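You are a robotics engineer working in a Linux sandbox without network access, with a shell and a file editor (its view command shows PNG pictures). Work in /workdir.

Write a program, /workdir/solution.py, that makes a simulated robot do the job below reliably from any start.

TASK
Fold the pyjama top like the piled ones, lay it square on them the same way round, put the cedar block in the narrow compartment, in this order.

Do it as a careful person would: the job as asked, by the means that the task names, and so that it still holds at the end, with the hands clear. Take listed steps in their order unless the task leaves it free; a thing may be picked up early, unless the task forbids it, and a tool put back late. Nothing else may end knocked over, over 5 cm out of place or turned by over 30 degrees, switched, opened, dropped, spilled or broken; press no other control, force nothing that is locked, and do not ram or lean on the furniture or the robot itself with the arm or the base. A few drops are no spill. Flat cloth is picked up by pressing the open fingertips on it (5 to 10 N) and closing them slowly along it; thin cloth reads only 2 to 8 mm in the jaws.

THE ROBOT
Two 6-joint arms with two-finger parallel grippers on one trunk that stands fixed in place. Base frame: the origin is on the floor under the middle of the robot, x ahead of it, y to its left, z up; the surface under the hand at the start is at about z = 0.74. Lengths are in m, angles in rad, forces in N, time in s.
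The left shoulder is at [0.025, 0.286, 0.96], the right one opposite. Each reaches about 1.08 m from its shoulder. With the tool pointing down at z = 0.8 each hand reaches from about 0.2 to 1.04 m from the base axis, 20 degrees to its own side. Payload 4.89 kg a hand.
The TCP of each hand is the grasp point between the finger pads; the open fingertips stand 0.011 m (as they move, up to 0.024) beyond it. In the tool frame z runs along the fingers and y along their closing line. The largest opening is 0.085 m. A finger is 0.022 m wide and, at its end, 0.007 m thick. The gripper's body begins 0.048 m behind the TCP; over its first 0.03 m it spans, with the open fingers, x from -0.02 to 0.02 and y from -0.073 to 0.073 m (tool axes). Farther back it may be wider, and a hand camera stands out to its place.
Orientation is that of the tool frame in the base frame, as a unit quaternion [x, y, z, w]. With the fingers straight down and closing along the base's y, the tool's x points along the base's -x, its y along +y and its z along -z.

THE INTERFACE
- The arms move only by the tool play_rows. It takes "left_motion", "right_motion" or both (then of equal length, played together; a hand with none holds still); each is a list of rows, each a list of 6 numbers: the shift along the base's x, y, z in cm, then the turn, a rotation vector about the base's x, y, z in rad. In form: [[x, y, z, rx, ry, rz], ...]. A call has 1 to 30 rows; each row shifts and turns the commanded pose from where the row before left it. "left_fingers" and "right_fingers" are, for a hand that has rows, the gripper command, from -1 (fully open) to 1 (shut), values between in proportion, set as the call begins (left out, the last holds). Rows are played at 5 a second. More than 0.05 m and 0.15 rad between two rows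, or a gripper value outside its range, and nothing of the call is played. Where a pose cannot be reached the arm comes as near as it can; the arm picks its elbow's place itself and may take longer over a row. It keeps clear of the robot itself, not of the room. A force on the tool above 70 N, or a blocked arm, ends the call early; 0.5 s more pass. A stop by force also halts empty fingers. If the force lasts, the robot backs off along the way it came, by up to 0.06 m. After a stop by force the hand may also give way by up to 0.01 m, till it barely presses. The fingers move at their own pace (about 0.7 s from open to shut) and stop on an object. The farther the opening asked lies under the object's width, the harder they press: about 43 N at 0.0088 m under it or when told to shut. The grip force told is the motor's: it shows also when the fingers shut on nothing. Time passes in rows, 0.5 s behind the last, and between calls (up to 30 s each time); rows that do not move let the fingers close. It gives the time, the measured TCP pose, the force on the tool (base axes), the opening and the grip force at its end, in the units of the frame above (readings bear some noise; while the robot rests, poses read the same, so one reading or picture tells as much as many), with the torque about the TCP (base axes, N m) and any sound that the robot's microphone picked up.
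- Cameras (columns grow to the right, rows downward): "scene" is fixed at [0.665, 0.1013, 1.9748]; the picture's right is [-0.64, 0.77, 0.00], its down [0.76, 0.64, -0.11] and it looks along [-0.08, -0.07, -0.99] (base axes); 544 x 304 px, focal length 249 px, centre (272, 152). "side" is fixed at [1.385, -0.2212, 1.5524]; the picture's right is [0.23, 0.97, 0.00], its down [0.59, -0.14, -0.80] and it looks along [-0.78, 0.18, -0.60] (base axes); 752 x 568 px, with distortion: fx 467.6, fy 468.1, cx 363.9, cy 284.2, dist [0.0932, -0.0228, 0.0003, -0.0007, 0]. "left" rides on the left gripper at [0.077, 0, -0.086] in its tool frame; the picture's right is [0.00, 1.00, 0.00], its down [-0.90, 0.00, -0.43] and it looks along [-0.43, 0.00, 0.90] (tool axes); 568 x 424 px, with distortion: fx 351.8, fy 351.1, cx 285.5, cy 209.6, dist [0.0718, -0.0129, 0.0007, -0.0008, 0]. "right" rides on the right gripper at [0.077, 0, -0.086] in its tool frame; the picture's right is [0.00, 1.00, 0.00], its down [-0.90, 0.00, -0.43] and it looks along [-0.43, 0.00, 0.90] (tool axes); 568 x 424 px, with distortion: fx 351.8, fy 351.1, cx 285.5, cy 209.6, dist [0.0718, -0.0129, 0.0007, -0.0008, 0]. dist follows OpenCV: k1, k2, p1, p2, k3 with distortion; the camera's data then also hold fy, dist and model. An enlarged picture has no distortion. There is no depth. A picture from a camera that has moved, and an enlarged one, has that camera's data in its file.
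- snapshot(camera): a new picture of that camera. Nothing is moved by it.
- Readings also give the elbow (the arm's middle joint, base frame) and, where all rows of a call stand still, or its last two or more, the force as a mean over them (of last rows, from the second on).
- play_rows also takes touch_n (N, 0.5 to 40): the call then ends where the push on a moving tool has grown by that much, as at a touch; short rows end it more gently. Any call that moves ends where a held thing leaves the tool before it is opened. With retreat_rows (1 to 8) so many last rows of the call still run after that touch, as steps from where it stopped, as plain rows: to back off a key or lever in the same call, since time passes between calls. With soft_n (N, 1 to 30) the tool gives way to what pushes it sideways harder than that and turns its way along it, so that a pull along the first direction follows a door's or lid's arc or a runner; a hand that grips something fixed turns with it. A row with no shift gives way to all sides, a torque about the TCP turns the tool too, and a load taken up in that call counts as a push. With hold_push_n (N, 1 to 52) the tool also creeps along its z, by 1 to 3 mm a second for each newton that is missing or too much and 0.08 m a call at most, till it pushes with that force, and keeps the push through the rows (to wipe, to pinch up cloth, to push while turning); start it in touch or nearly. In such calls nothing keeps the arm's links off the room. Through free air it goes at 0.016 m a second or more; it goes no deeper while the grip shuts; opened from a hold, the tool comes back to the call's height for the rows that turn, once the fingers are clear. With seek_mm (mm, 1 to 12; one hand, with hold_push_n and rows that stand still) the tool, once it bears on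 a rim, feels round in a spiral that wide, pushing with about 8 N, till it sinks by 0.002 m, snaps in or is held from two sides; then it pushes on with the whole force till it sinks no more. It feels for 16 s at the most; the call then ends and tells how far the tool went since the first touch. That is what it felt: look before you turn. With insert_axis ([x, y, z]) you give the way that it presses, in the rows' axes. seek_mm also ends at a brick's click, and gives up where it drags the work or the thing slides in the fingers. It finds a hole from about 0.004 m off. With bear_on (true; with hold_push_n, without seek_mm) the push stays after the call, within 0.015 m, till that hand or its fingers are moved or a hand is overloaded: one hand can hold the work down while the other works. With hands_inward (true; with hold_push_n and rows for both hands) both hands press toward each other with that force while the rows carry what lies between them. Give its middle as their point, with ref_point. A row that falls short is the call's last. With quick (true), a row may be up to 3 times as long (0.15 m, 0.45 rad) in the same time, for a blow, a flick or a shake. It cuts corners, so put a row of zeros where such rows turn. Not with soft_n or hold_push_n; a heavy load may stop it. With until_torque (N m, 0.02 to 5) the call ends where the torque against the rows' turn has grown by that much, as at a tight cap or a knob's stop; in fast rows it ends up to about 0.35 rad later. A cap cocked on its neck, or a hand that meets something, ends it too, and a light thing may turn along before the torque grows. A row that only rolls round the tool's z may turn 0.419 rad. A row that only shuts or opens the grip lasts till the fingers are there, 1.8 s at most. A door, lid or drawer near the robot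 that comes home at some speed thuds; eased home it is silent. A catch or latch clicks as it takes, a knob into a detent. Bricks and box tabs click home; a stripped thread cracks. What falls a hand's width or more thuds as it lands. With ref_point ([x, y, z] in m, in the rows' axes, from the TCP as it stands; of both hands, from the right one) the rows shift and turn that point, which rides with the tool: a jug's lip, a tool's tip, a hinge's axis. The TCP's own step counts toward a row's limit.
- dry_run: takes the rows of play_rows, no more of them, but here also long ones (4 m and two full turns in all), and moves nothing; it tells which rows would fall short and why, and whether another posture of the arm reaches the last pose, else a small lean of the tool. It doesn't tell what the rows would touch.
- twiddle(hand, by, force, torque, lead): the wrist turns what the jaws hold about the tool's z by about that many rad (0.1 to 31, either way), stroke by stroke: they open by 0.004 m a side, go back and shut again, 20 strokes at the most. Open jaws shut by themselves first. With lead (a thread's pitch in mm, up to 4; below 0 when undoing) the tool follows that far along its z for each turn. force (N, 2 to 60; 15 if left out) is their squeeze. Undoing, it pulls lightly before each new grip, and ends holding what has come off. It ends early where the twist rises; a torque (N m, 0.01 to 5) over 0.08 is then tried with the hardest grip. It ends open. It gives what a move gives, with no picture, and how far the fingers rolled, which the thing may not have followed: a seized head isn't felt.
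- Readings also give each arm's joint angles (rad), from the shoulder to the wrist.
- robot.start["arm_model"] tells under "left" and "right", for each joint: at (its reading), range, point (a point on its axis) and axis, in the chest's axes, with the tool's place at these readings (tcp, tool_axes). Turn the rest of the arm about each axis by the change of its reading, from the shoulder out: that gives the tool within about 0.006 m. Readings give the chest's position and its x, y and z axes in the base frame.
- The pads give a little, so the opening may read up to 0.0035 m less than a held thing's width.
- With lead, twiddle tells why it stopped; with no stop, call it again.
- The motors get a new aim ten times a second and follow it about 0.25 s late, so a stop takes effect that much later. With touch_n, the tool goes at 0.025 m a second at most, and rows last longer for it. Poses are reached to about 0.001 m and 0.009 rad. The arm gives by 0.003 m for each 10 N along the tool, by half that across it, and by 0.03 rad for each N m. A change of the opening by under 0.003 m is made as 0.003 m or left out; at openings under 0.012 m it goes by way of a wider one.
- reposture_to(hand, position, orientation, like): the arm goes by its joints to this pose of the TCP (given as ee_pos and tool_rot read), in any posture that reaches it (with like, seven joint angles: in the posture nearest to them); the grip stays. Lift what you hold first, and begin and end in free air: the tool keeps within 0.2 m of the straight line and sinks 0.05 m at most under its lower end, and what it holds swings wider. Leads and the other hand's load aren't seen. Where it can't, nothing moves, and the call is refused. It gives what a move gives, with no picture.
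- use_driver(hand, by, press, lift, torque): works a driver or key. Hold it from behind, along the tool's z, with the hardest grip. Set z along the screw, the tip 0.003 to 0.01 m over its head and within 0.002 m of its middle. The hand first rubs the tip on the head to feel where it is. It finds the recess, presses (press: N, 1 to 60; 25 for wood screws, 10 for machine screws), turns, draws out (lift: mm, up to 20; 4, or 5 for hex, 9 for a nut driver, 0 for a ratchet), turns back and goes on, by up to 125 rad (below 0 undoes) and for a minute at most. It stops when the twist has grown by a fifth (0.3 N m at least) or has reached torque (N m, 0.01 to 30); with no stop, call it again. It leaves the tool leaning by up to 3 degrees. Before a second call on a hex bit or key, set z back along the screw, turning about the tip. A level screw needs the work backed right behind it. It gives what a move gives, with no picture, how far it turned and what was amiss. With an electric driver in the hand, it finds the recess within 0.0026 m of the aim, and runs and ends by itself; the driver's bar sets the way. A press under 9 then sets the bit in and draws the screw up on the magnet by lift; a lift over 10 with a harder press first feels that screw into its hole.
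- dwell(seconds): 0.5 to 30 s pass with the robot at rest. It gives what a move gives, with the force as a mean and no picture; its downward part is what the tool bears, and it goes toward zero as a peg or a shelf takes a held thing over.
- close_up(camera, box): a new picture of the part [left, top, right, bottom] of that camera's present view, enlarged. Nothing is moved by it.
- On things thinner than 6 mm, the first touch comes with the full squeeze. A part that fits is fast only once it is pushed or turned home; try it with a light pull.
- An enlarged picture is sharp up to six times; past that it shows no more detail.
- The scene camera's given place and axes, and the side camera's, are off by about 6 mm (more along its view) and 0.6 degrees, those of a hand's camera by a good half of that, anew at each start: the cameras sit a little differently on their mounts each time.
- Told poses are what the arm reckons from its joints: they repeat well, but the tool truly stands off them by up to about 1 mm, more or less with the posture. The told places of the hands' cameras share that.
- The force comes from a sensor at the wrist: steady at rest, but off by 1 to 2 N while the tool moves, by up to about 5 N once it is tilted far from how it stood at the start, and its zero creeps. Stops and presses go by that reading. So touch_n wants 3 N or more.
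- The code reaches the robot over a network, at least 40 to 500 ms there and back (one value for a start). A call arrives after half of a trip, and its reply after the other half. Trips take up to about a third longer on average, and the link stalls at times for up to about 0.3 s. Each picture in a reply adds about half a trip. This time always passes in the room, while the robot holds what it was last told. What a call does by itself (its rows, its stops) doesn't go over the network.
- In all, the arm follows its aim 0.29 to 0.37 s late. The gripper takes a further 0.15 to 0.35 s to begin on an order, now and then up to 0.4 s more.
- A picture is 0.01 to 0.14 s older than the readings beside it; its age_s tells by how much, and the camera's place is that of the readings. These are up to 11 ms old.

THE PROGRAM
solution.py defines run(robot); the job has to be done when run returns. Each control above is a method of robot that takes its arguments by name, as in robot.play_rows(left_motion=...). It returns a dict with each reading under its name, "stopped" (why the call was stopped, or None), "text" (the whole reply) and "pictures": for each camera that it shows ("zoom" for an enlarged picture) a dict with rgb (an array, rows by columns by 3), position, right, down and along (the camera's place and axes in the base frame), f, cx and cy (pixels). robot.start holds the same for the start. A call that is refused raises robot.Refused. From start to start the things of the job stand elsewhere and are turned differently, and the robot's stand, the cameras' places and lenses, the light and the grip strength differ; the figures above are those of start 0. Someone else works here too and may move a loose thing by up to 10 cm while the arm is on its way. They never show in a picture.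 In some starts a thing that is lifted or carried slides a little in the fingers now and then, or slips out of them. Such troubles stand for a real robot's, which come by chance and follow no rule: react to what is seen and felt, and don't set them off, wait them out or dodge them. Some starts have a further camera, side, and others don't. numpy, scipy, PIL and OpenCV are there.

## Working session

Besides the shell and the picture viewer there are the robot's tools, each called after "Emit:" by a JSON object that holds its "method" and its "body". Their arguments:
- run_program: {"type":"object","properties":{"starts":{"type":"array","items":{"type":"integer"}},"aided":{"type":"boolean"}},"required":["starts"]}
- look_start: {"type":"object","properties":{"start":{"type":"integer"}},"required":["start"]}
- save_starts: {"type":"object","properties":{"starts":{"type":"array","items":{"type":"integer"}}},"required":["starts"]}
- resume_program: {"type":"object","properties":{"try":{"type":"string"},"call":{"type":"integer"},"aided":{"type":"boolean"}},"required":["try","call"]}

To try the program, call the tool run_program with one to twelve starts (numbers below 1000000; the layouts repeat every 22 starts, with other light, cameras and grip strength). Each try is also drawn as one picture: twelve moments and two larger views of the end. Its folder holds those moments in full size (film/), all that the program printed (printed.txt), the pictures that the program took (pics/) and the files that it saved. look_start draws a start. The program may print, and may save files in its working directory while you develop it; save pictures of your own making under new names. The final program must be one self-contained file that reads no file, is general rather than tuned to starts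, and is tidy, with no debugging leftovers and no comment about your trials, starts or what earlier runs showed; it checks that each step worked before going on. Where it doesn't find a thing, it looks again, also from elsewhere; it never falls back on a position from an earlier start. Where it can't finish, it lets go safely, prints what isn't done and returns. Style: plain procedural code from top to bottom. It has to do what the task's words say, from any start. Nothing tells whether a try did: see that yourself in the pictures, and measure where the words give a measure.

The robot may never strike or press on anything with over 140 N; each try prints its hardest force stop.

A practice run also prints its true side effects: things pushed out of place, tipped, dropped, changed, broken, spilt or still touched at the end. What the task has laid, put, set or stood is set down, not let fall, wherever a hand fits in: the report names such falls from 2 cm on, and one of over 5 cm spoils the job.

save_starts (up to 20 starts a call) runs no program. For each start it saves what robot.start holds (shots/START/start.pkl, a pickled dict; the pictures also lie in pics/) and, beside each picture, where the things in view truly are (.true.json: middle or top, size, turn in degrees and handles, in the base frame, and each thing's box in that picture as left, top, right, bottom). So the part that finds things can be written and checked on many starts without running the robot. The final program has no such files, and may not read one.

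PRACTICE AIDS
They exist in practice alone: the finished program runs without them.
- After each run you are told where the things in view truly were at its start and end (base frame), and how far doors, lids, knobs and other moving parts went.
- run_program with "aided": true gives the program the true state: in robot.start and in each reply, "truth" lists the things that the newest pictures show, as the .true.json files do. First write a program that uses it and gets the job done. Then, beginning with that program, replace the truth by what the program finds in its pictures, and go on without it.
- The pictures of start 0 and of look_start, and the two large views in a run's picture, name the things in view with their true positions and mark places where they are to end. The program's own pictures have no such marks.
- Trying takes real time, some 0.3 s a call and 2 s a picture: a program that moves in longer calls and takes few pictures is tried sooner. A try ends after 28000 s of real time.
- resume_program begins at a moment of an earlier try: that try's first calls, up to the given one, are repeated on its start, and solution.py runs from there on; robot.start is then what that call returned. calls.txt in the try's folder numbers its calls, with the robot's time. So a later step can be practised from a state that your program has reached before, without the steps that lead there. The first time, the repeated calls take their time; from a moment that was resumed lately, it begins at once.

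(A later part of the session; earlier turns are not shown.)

View /tmp/m.png

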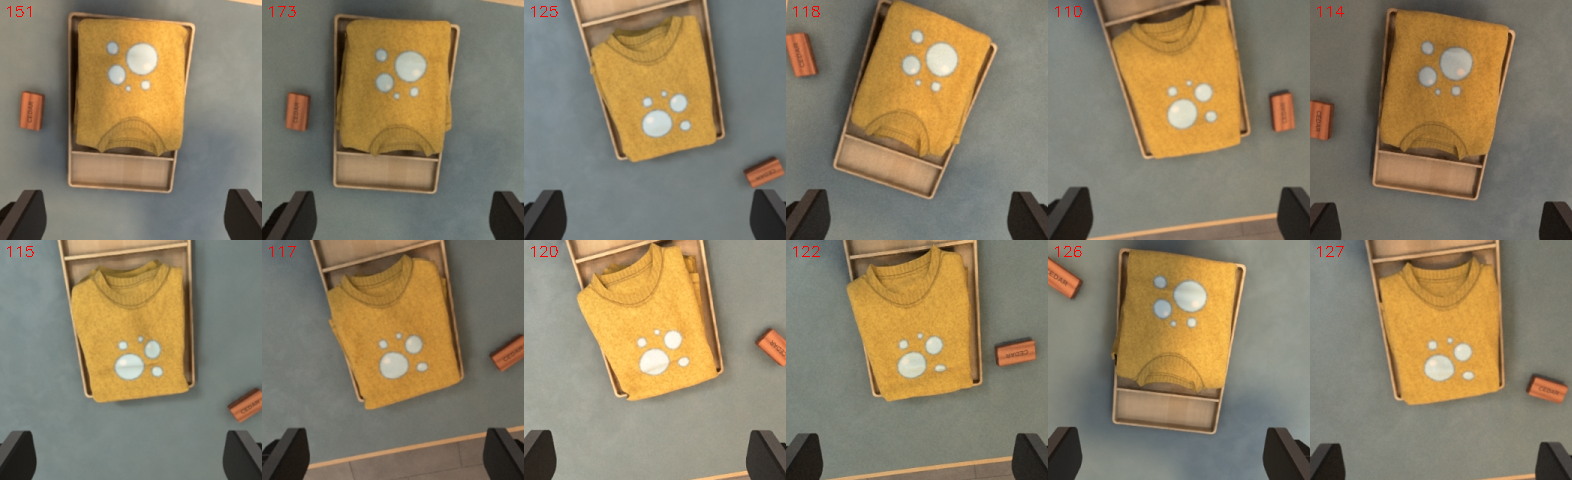

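```bash
cd /workdir && ls runs | tail -14; ls runs/031_start151; for s in 151 173 125 115; do echo == $s; cat runs/031_start$s/printed.txt | cut -c1-220 | tail -40; done
```

```text
030_start42
030_start43
031_start110
031_start114
031_start115
031_start117
031_start118
031_start120
031_start122
031_start125
031_start126
031_start127
031_start151
031_start173
calls.txt
film
film.png
pics
printed.txt
solution.py
== 151
  16.1 s  right camera: 141 points agree on its mount
  66.7 s  spread the top (draw), since its collar does not show
 100.6 s  spread the top (draw), since its collar does not show
 132.2 s  spread the top (ends), since its collar does not show
 163.7 s  spread the top (shoulders), since its front is up
 197.6 s  spread the top (shoulders), since its front is up
 220.6 s  spread the top (smooth), since its collar does not show
 251.5 s  spread the top (shoulders), since its collar is curled
 272.7 s  spread the top (smooth), since its collar does not show
 276.1 s  folding one side in
 302.6 s  not yet: a side fold is off its line
 341.3 s  spread the top (shoulders), since it is not drawn out
 369.9 s  spread the top (hem), since its collar does not show
 396.3 s  spread the top (shoulders), since its hem is not spread
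 419.6 s  spread the top (smooth), since its collar does not show
 423.8 s  folding one side in
 452.8 s  folding the other side in
 500.1 s  not yet: a side fold is off its line
 538.2 s  spread the top (draw), since its collar does not show
 570.2 s  spread the top (draw), since its collar does not show
 602.5 s  spread the top (ends), since its collar does not show
 633.0 s  spread the top (hem), since its collar does not show
 662.8 s  spread the top (draw), since its collar does not show
 695.3 s  spread the top (ends), since its collar does not show
 723.8 s  spread the top (shoulders), since it is not drawn out
 745.0 s  spread the top (smooth), since its collar does not show
 777.0 s  spread the top (hem), since its collar does not show
 808.3 s  spread the top (shoulders), since a sleeve is not spread
 828.8 s  spread the top (smooth), since its collar does not show
 859.9 s  spread the top (shoulders), since a sleeve is not spread
 880.9 s  spread the top (smooth), since its collar does not show
 912.4 s  spread the top (shoulders), since a sleeve is not spread
 933.0 s  spread the top (smooth), since its collar does not show
 936.3 s  folding one side in
 958.8 s  folding the other side in
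 983.2 s  folding the hem up
1036.0 s  laying the top on the pile
1067.8 s  the top's edges lie within 6 mm of the pile's, its collar 8 mm off the middle, and 4 mm stick out
1082.4 s  once more: stopped in row 3 (right hand): the held thing left the tool; the commanded pose is now the measured one
1116.2 s  the hands are at rest
== 173
  19.2 s  left camera: 92 points agree on its mount
  19.2 s  right camera: 163 points agree on its mount
  67.8 s  spread the top (draw), since its collar does not show
 100.3 s  spread the top (draw), since its collar does not show
 133.0 s  spread the top (ends), since its collar does not show
 160.5 s  spread the top (shoulders), since its front is up
 191.8 s  spread the top (shoulders), since its front is up
 213.9 s  spread the top (smooth), since its collar does not show
 251.1 s  spread the top (hem), since its collar does not show
 280.2 s  spread the top (shoulders), since a sleeve is not spread
 307.5 s  spread the top (smooth), since its collar does not show
 311.8 s  folding one side in
 341.7 s  folding the other side in
 369.3 s  folding the hem up
 410.3 s  laying the top on the pile
 444.9 s  the top's edges lie within 8 mm of the pile's, its collar 14 mm off the middle, and 11 mm stick out
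 462.1 s  once more: stopped in row 3 (right hand): the held thing left the tool; the commanded pose is now the measured one
 498.1 s  the hands are at rest
== 125
  18.2 s  left camera: 362 points agree on its mount
  18.2 s  right camera: 173 points agree on its mount
  70.4 s  spread the top (draw), since its collar does not show
 105.7 s  spread the top (draw), since its collar does not show
 136.3 s  spread the top (ends), since its collar does not show
 168.3 s  spread the top (hem), since its collar does not show
 196.7 s  spread the top (draw), since its collar does not show
 227.1 s  spread the top (ends), since its collar does not show
 254.0 s  spread the top (hem), since its collar does not show
 286.9 s  spread the top (shoulders), since its front is up
 308.1 s  spread the top (smooth), since its collar is curled
 335.4 s  spread the top (shoulders), since its collar is curled
 359.9 s  spread the top (smooth), since it is off its bed
 363.3 s  folding one side in
 387.2 s  folding the other side in
 412.6 s  folding the hem up
 461.2 s  sliding the tray within reach of both hands
 495.8 s  laying the top on the pile
 528.8 s  the top's edges lie within 9 mm of the pile's, its collar 6 mm off the middle, and 6 mm stick out
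 528.8 s  pushing the tray back
 594.1 s  once more: the cedar block is not in the fingers
 627.4 s  the hands are at rest
== 115
  17.4 s  left camera: 347 points agree on its mount
  17.4 s  right camera: 146 points agree on its mount
  59.6 s  spread the top (draw), since its collar does not show
  93.0 s  spread the top (draw), since its collar does not show
 124.5 s  spread the top (ends), since its collar does not show
 155.7 s  spread the top (shoulders), since its front is up
 188.1 s  spread the top (shoulders), since its collar does not show
 214.1 s  spread the top (smooth), since its collar does not show
 243.1 s  spread the top (hem), since its collar does not show
 246.2 s  folding one side in
 276.3 s  folding the other side in
 301.5 s  folding the hem up
 333.6 s  sliding the tray within reach of both hands
 368.9 s  laying the top on the pile
 402.4 s  the top's edges lie within 7 mm of the pile's, its collar 14 mm off the middle, and 4 mm stick out
 402.4 s  pushing the tray back
 456.5 s  the hands are at rest
```

```bash
cd /workdir && ls runs/031_start151/film; python3 -c "
import cv2
im=cv2.imread('runs/031_start151/film.png'); print(im.shape)
"; for s in 151 173 125 118 110 114 115 117 120 122 126 127; do cmp runs/031_start$s/solution.py solution.py && echo $s same; done
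```

```text
00_0s.png
01_43s.png
02_84s.png
03_125s.png
04_181s.png
05_255s.png
06_359s.png
07_496s.png
08_691s.png
09_816s.png
10_959s.png
11_1116s.png
(1000, 1280, 3)
151 same
173 same
125 same
118 same
110 same
114 same
115 same
117 same
120 same
122 same
126 same
127 same
```

View /workdir/runs/031_start173/film.png

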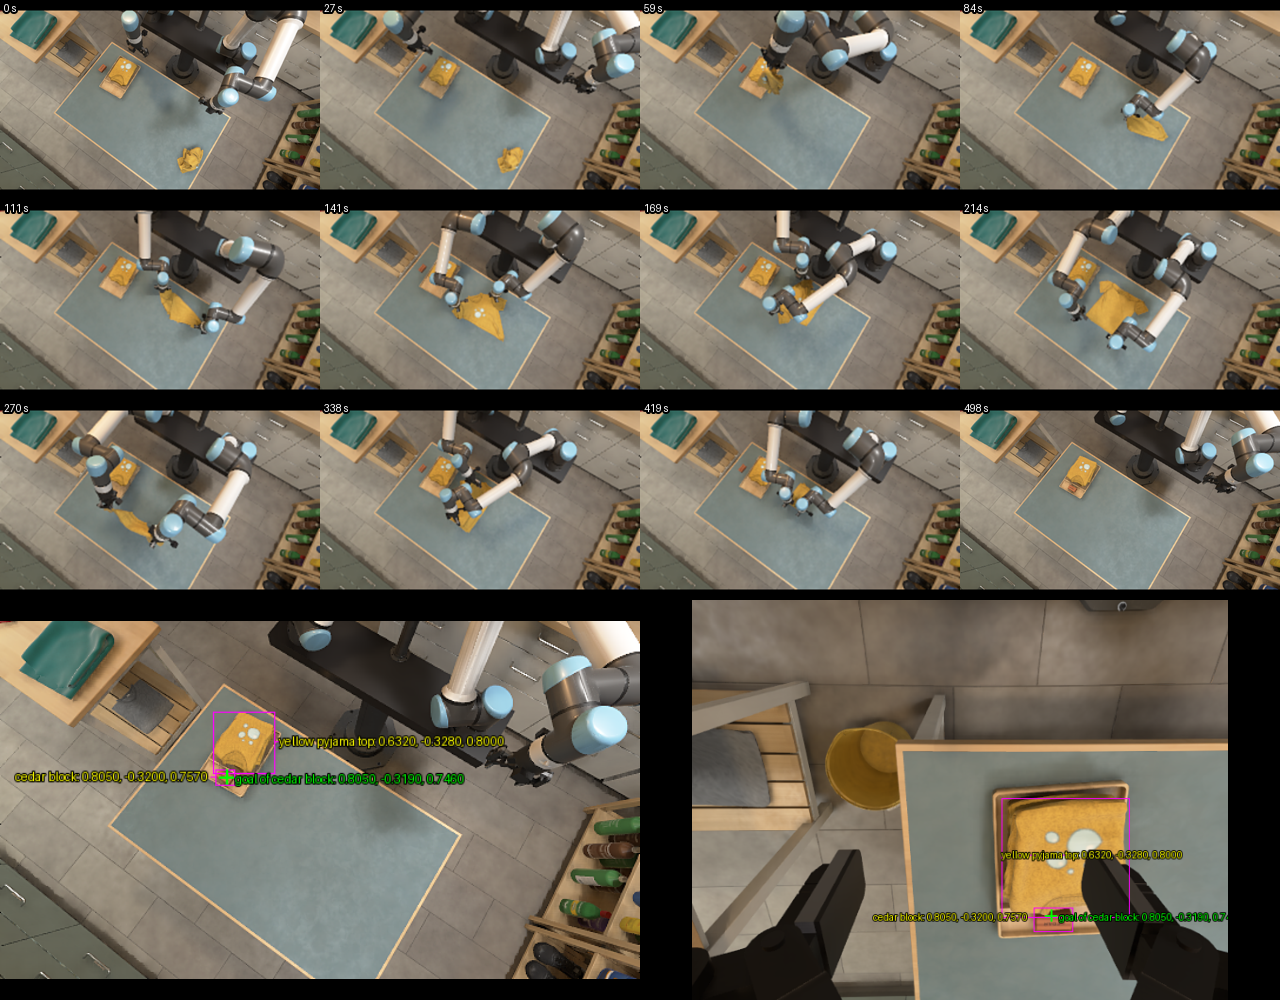

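```bash
cd /workdir && python3 - <<'E'
import cv2, numpy as np
ims=[]
for s in [151,173,125,118,110,114,115,117,120,122,126,127]:
    im=cv2.imread(f'runs/031_start{s}/film.png')[600:1000,0:640]
    im=cv2.resize(im,(520,325),interpolation=cv2.INTER_AREA)
    cv2.putText(im,str(s),(4,16),0,0.6,(255,255,255),2); ims.append(im)
cv2.imwrite('/tmp/m2.png',np.vstack([np.hstack(ims[i:i+3]) for i in range(0,12,3)]))
E
grep -H "edges lie\|once more\|not yet\|not done\|isn't\|sliding" runs/031_start*/printed.txt | cut -c9-200
```

```text
_start110/printed.txt: 345.4 s  sliding the tray within reach of both hands
_start110/printed.txt: 405.8 s  the top's edges lie within 22 mm of the pile's, its collar 17 mm off the middle, and 9 mm stick out
_start110/printed.txt: 405.8 s  not yet: the top on the pile stands out
_start110/printed.txt: 895.5 s  sliding the tray within reach of both hands
_start110/printed.txt: 953.0 s  the top's edges lie within 12 mm of the pile's, its collar 12 mm off the middle, and 5 mm stick out
_start114/printed.txt: 405.0 s  the top's edges lie within 9 mm of the pile's, its collar 3 mm off the middle, and 7 mm stick out
_start115/printed.txt: 333.6 s  sliding the tray within reach of both hands
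_start115/printed.txt: 402.4 s  the top's edges lie within 7 mm of the pile's, its collar 14 mm off the middle, and 4 mm stick out
_start117/printed.txt: 394.2 s  sliding the tray within reach of both hands
_start117/printed.txt: 461.4 s  the top's edges lie within 10 mm of the pile's, its collar 5 mm off the middle, and 8 mm stick out
_start118/printed.txt: 266.7 s  sliding the tray within reach of both hands
_start118/printed.txt: 326.7 s  the top's edges lie within 9 mm of the pile's, its collar 11 mm off the middle, and 6 mm stick out
_start120/printed.txt: 573.6 s  sliding the tray within reach of both hands
_start120/printed.txt: 638.9 s  the top's edges lie within 13 mm of the pile's, its collar 15 mm off the middle, and 8 mm stick out
_start122/printed.txt: 284.3 s  sliding the tray within reach of both hands
_start122/printed.txt: 353.8 s  the top's edges lie within 11 mm of the pile's, its collar 9 mm off the middle, and 5 mm stick out
_start125/printed.txt: 461.2 s  sliding the tray within reach of both hands
_start125/printed.txt: 528.8 s  the top's edges lie within 9 mm of the pile's, its collar 6 mm off the middle, and 6 mm stick out
_start125/printed.txt: 594.1 s  once more: the cedar block is not in the fingers
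_start126/printed.txt: 463.1 s  sliding the tray within reach of both hands
_start126/printed.txt: 527.0 s  the top's edges lie within 12 mm of the pile's, its collar 8 mm off the middle, and 8 mm stick out
_start127/printed.txt: 388.4 s  sliding the tray within reach of both hands
_start127/printed.txt: 459.8 s  the top's edges lie within 11 mm of the pile's, its collar 18 mm off the middle, and 3 mm stick out
_start151/printed.txt: 302.6 s  not yet: a side fold is off its line
_start151/printed.txt: 500.1 s  not yet: a side fold is off its line
_start151/printed.txt:1067.8 s  the top's edges lie within 6 mm of the pile's, its collar 8 mm off the middle, and 4 mm stick out
_start151/printed.txt:1082.4 s  once more: stopped in row 3 (right hand): the held thing left the tool; the commanded pose is now the measured one
_start173/printed.txt: 444.9 s  the top's edges lie within 8 mm of the pile's, its collar 14 mm off the middle, and 11 mm stick out
_start173/printed.txt: 462.1 s  once more: stopped in row 3 (right hand): the held thing left the tool; the commanded pose is now the measured one
```

View /tmp/m2.png

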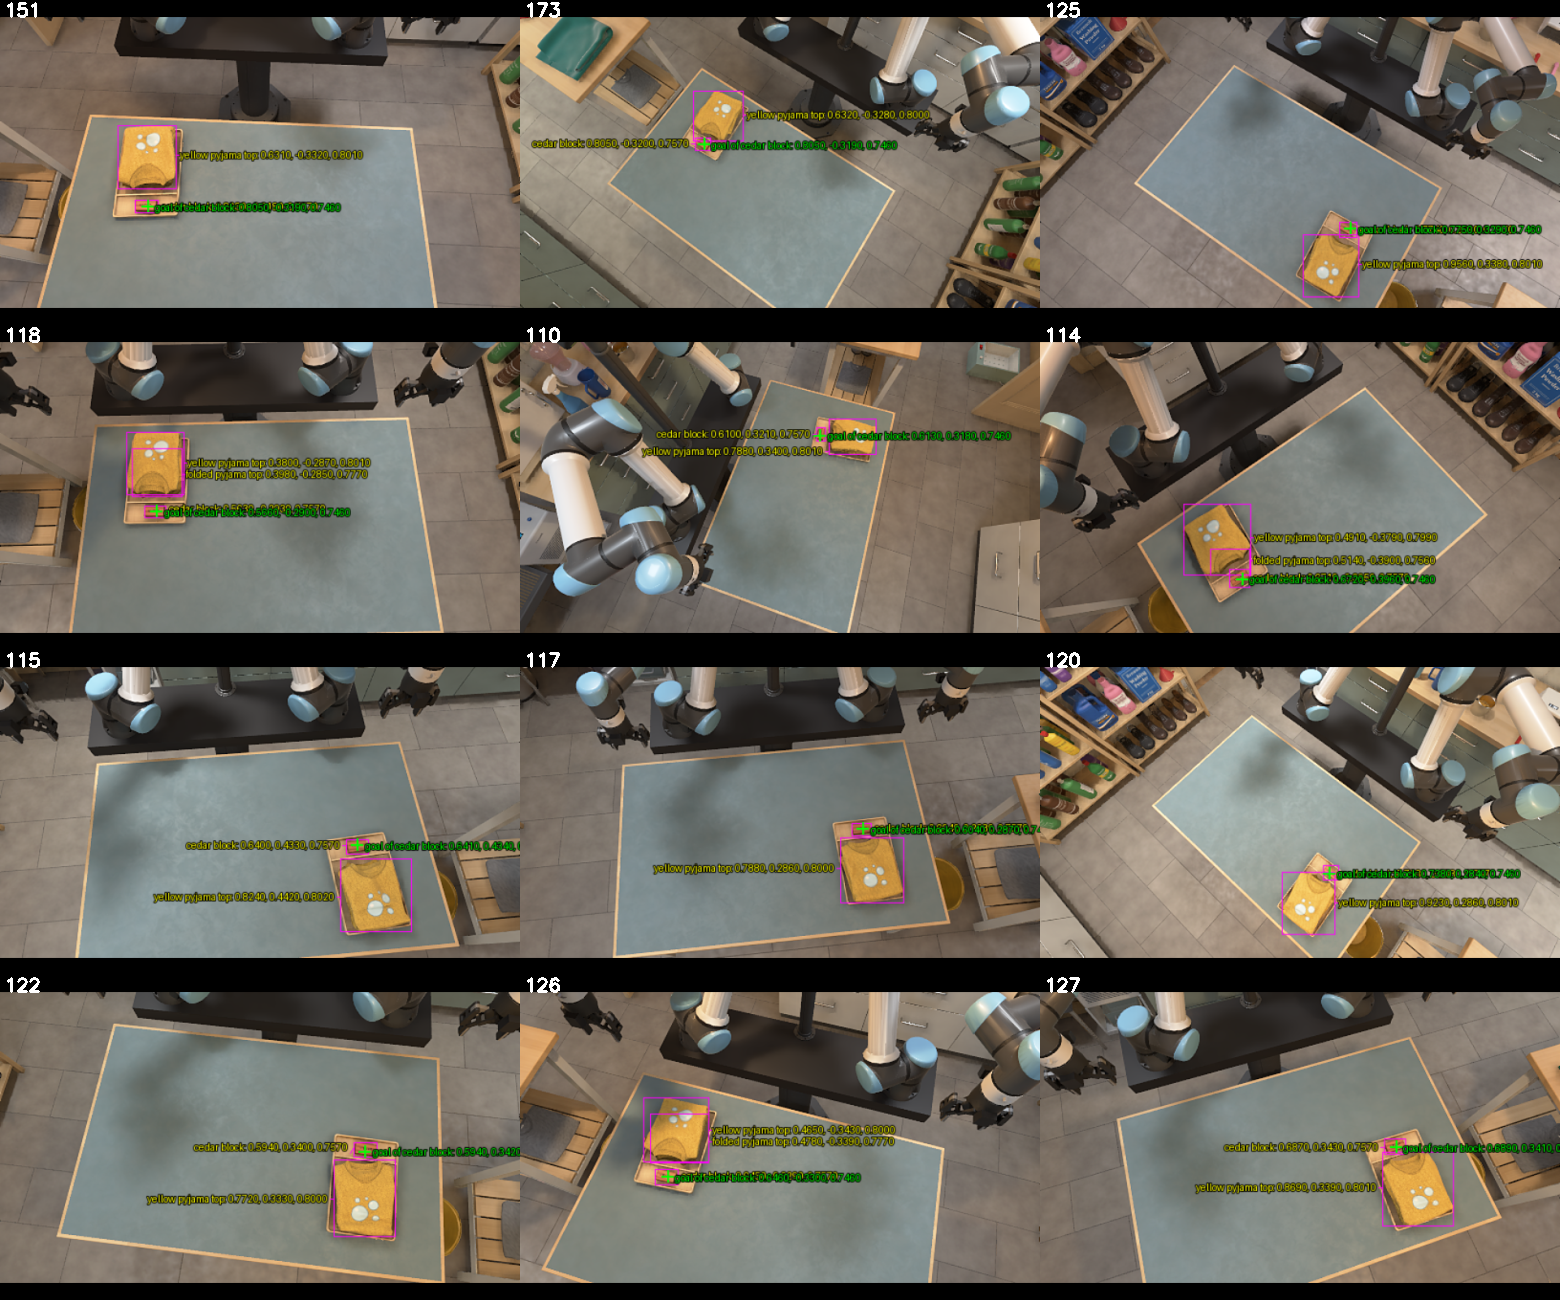

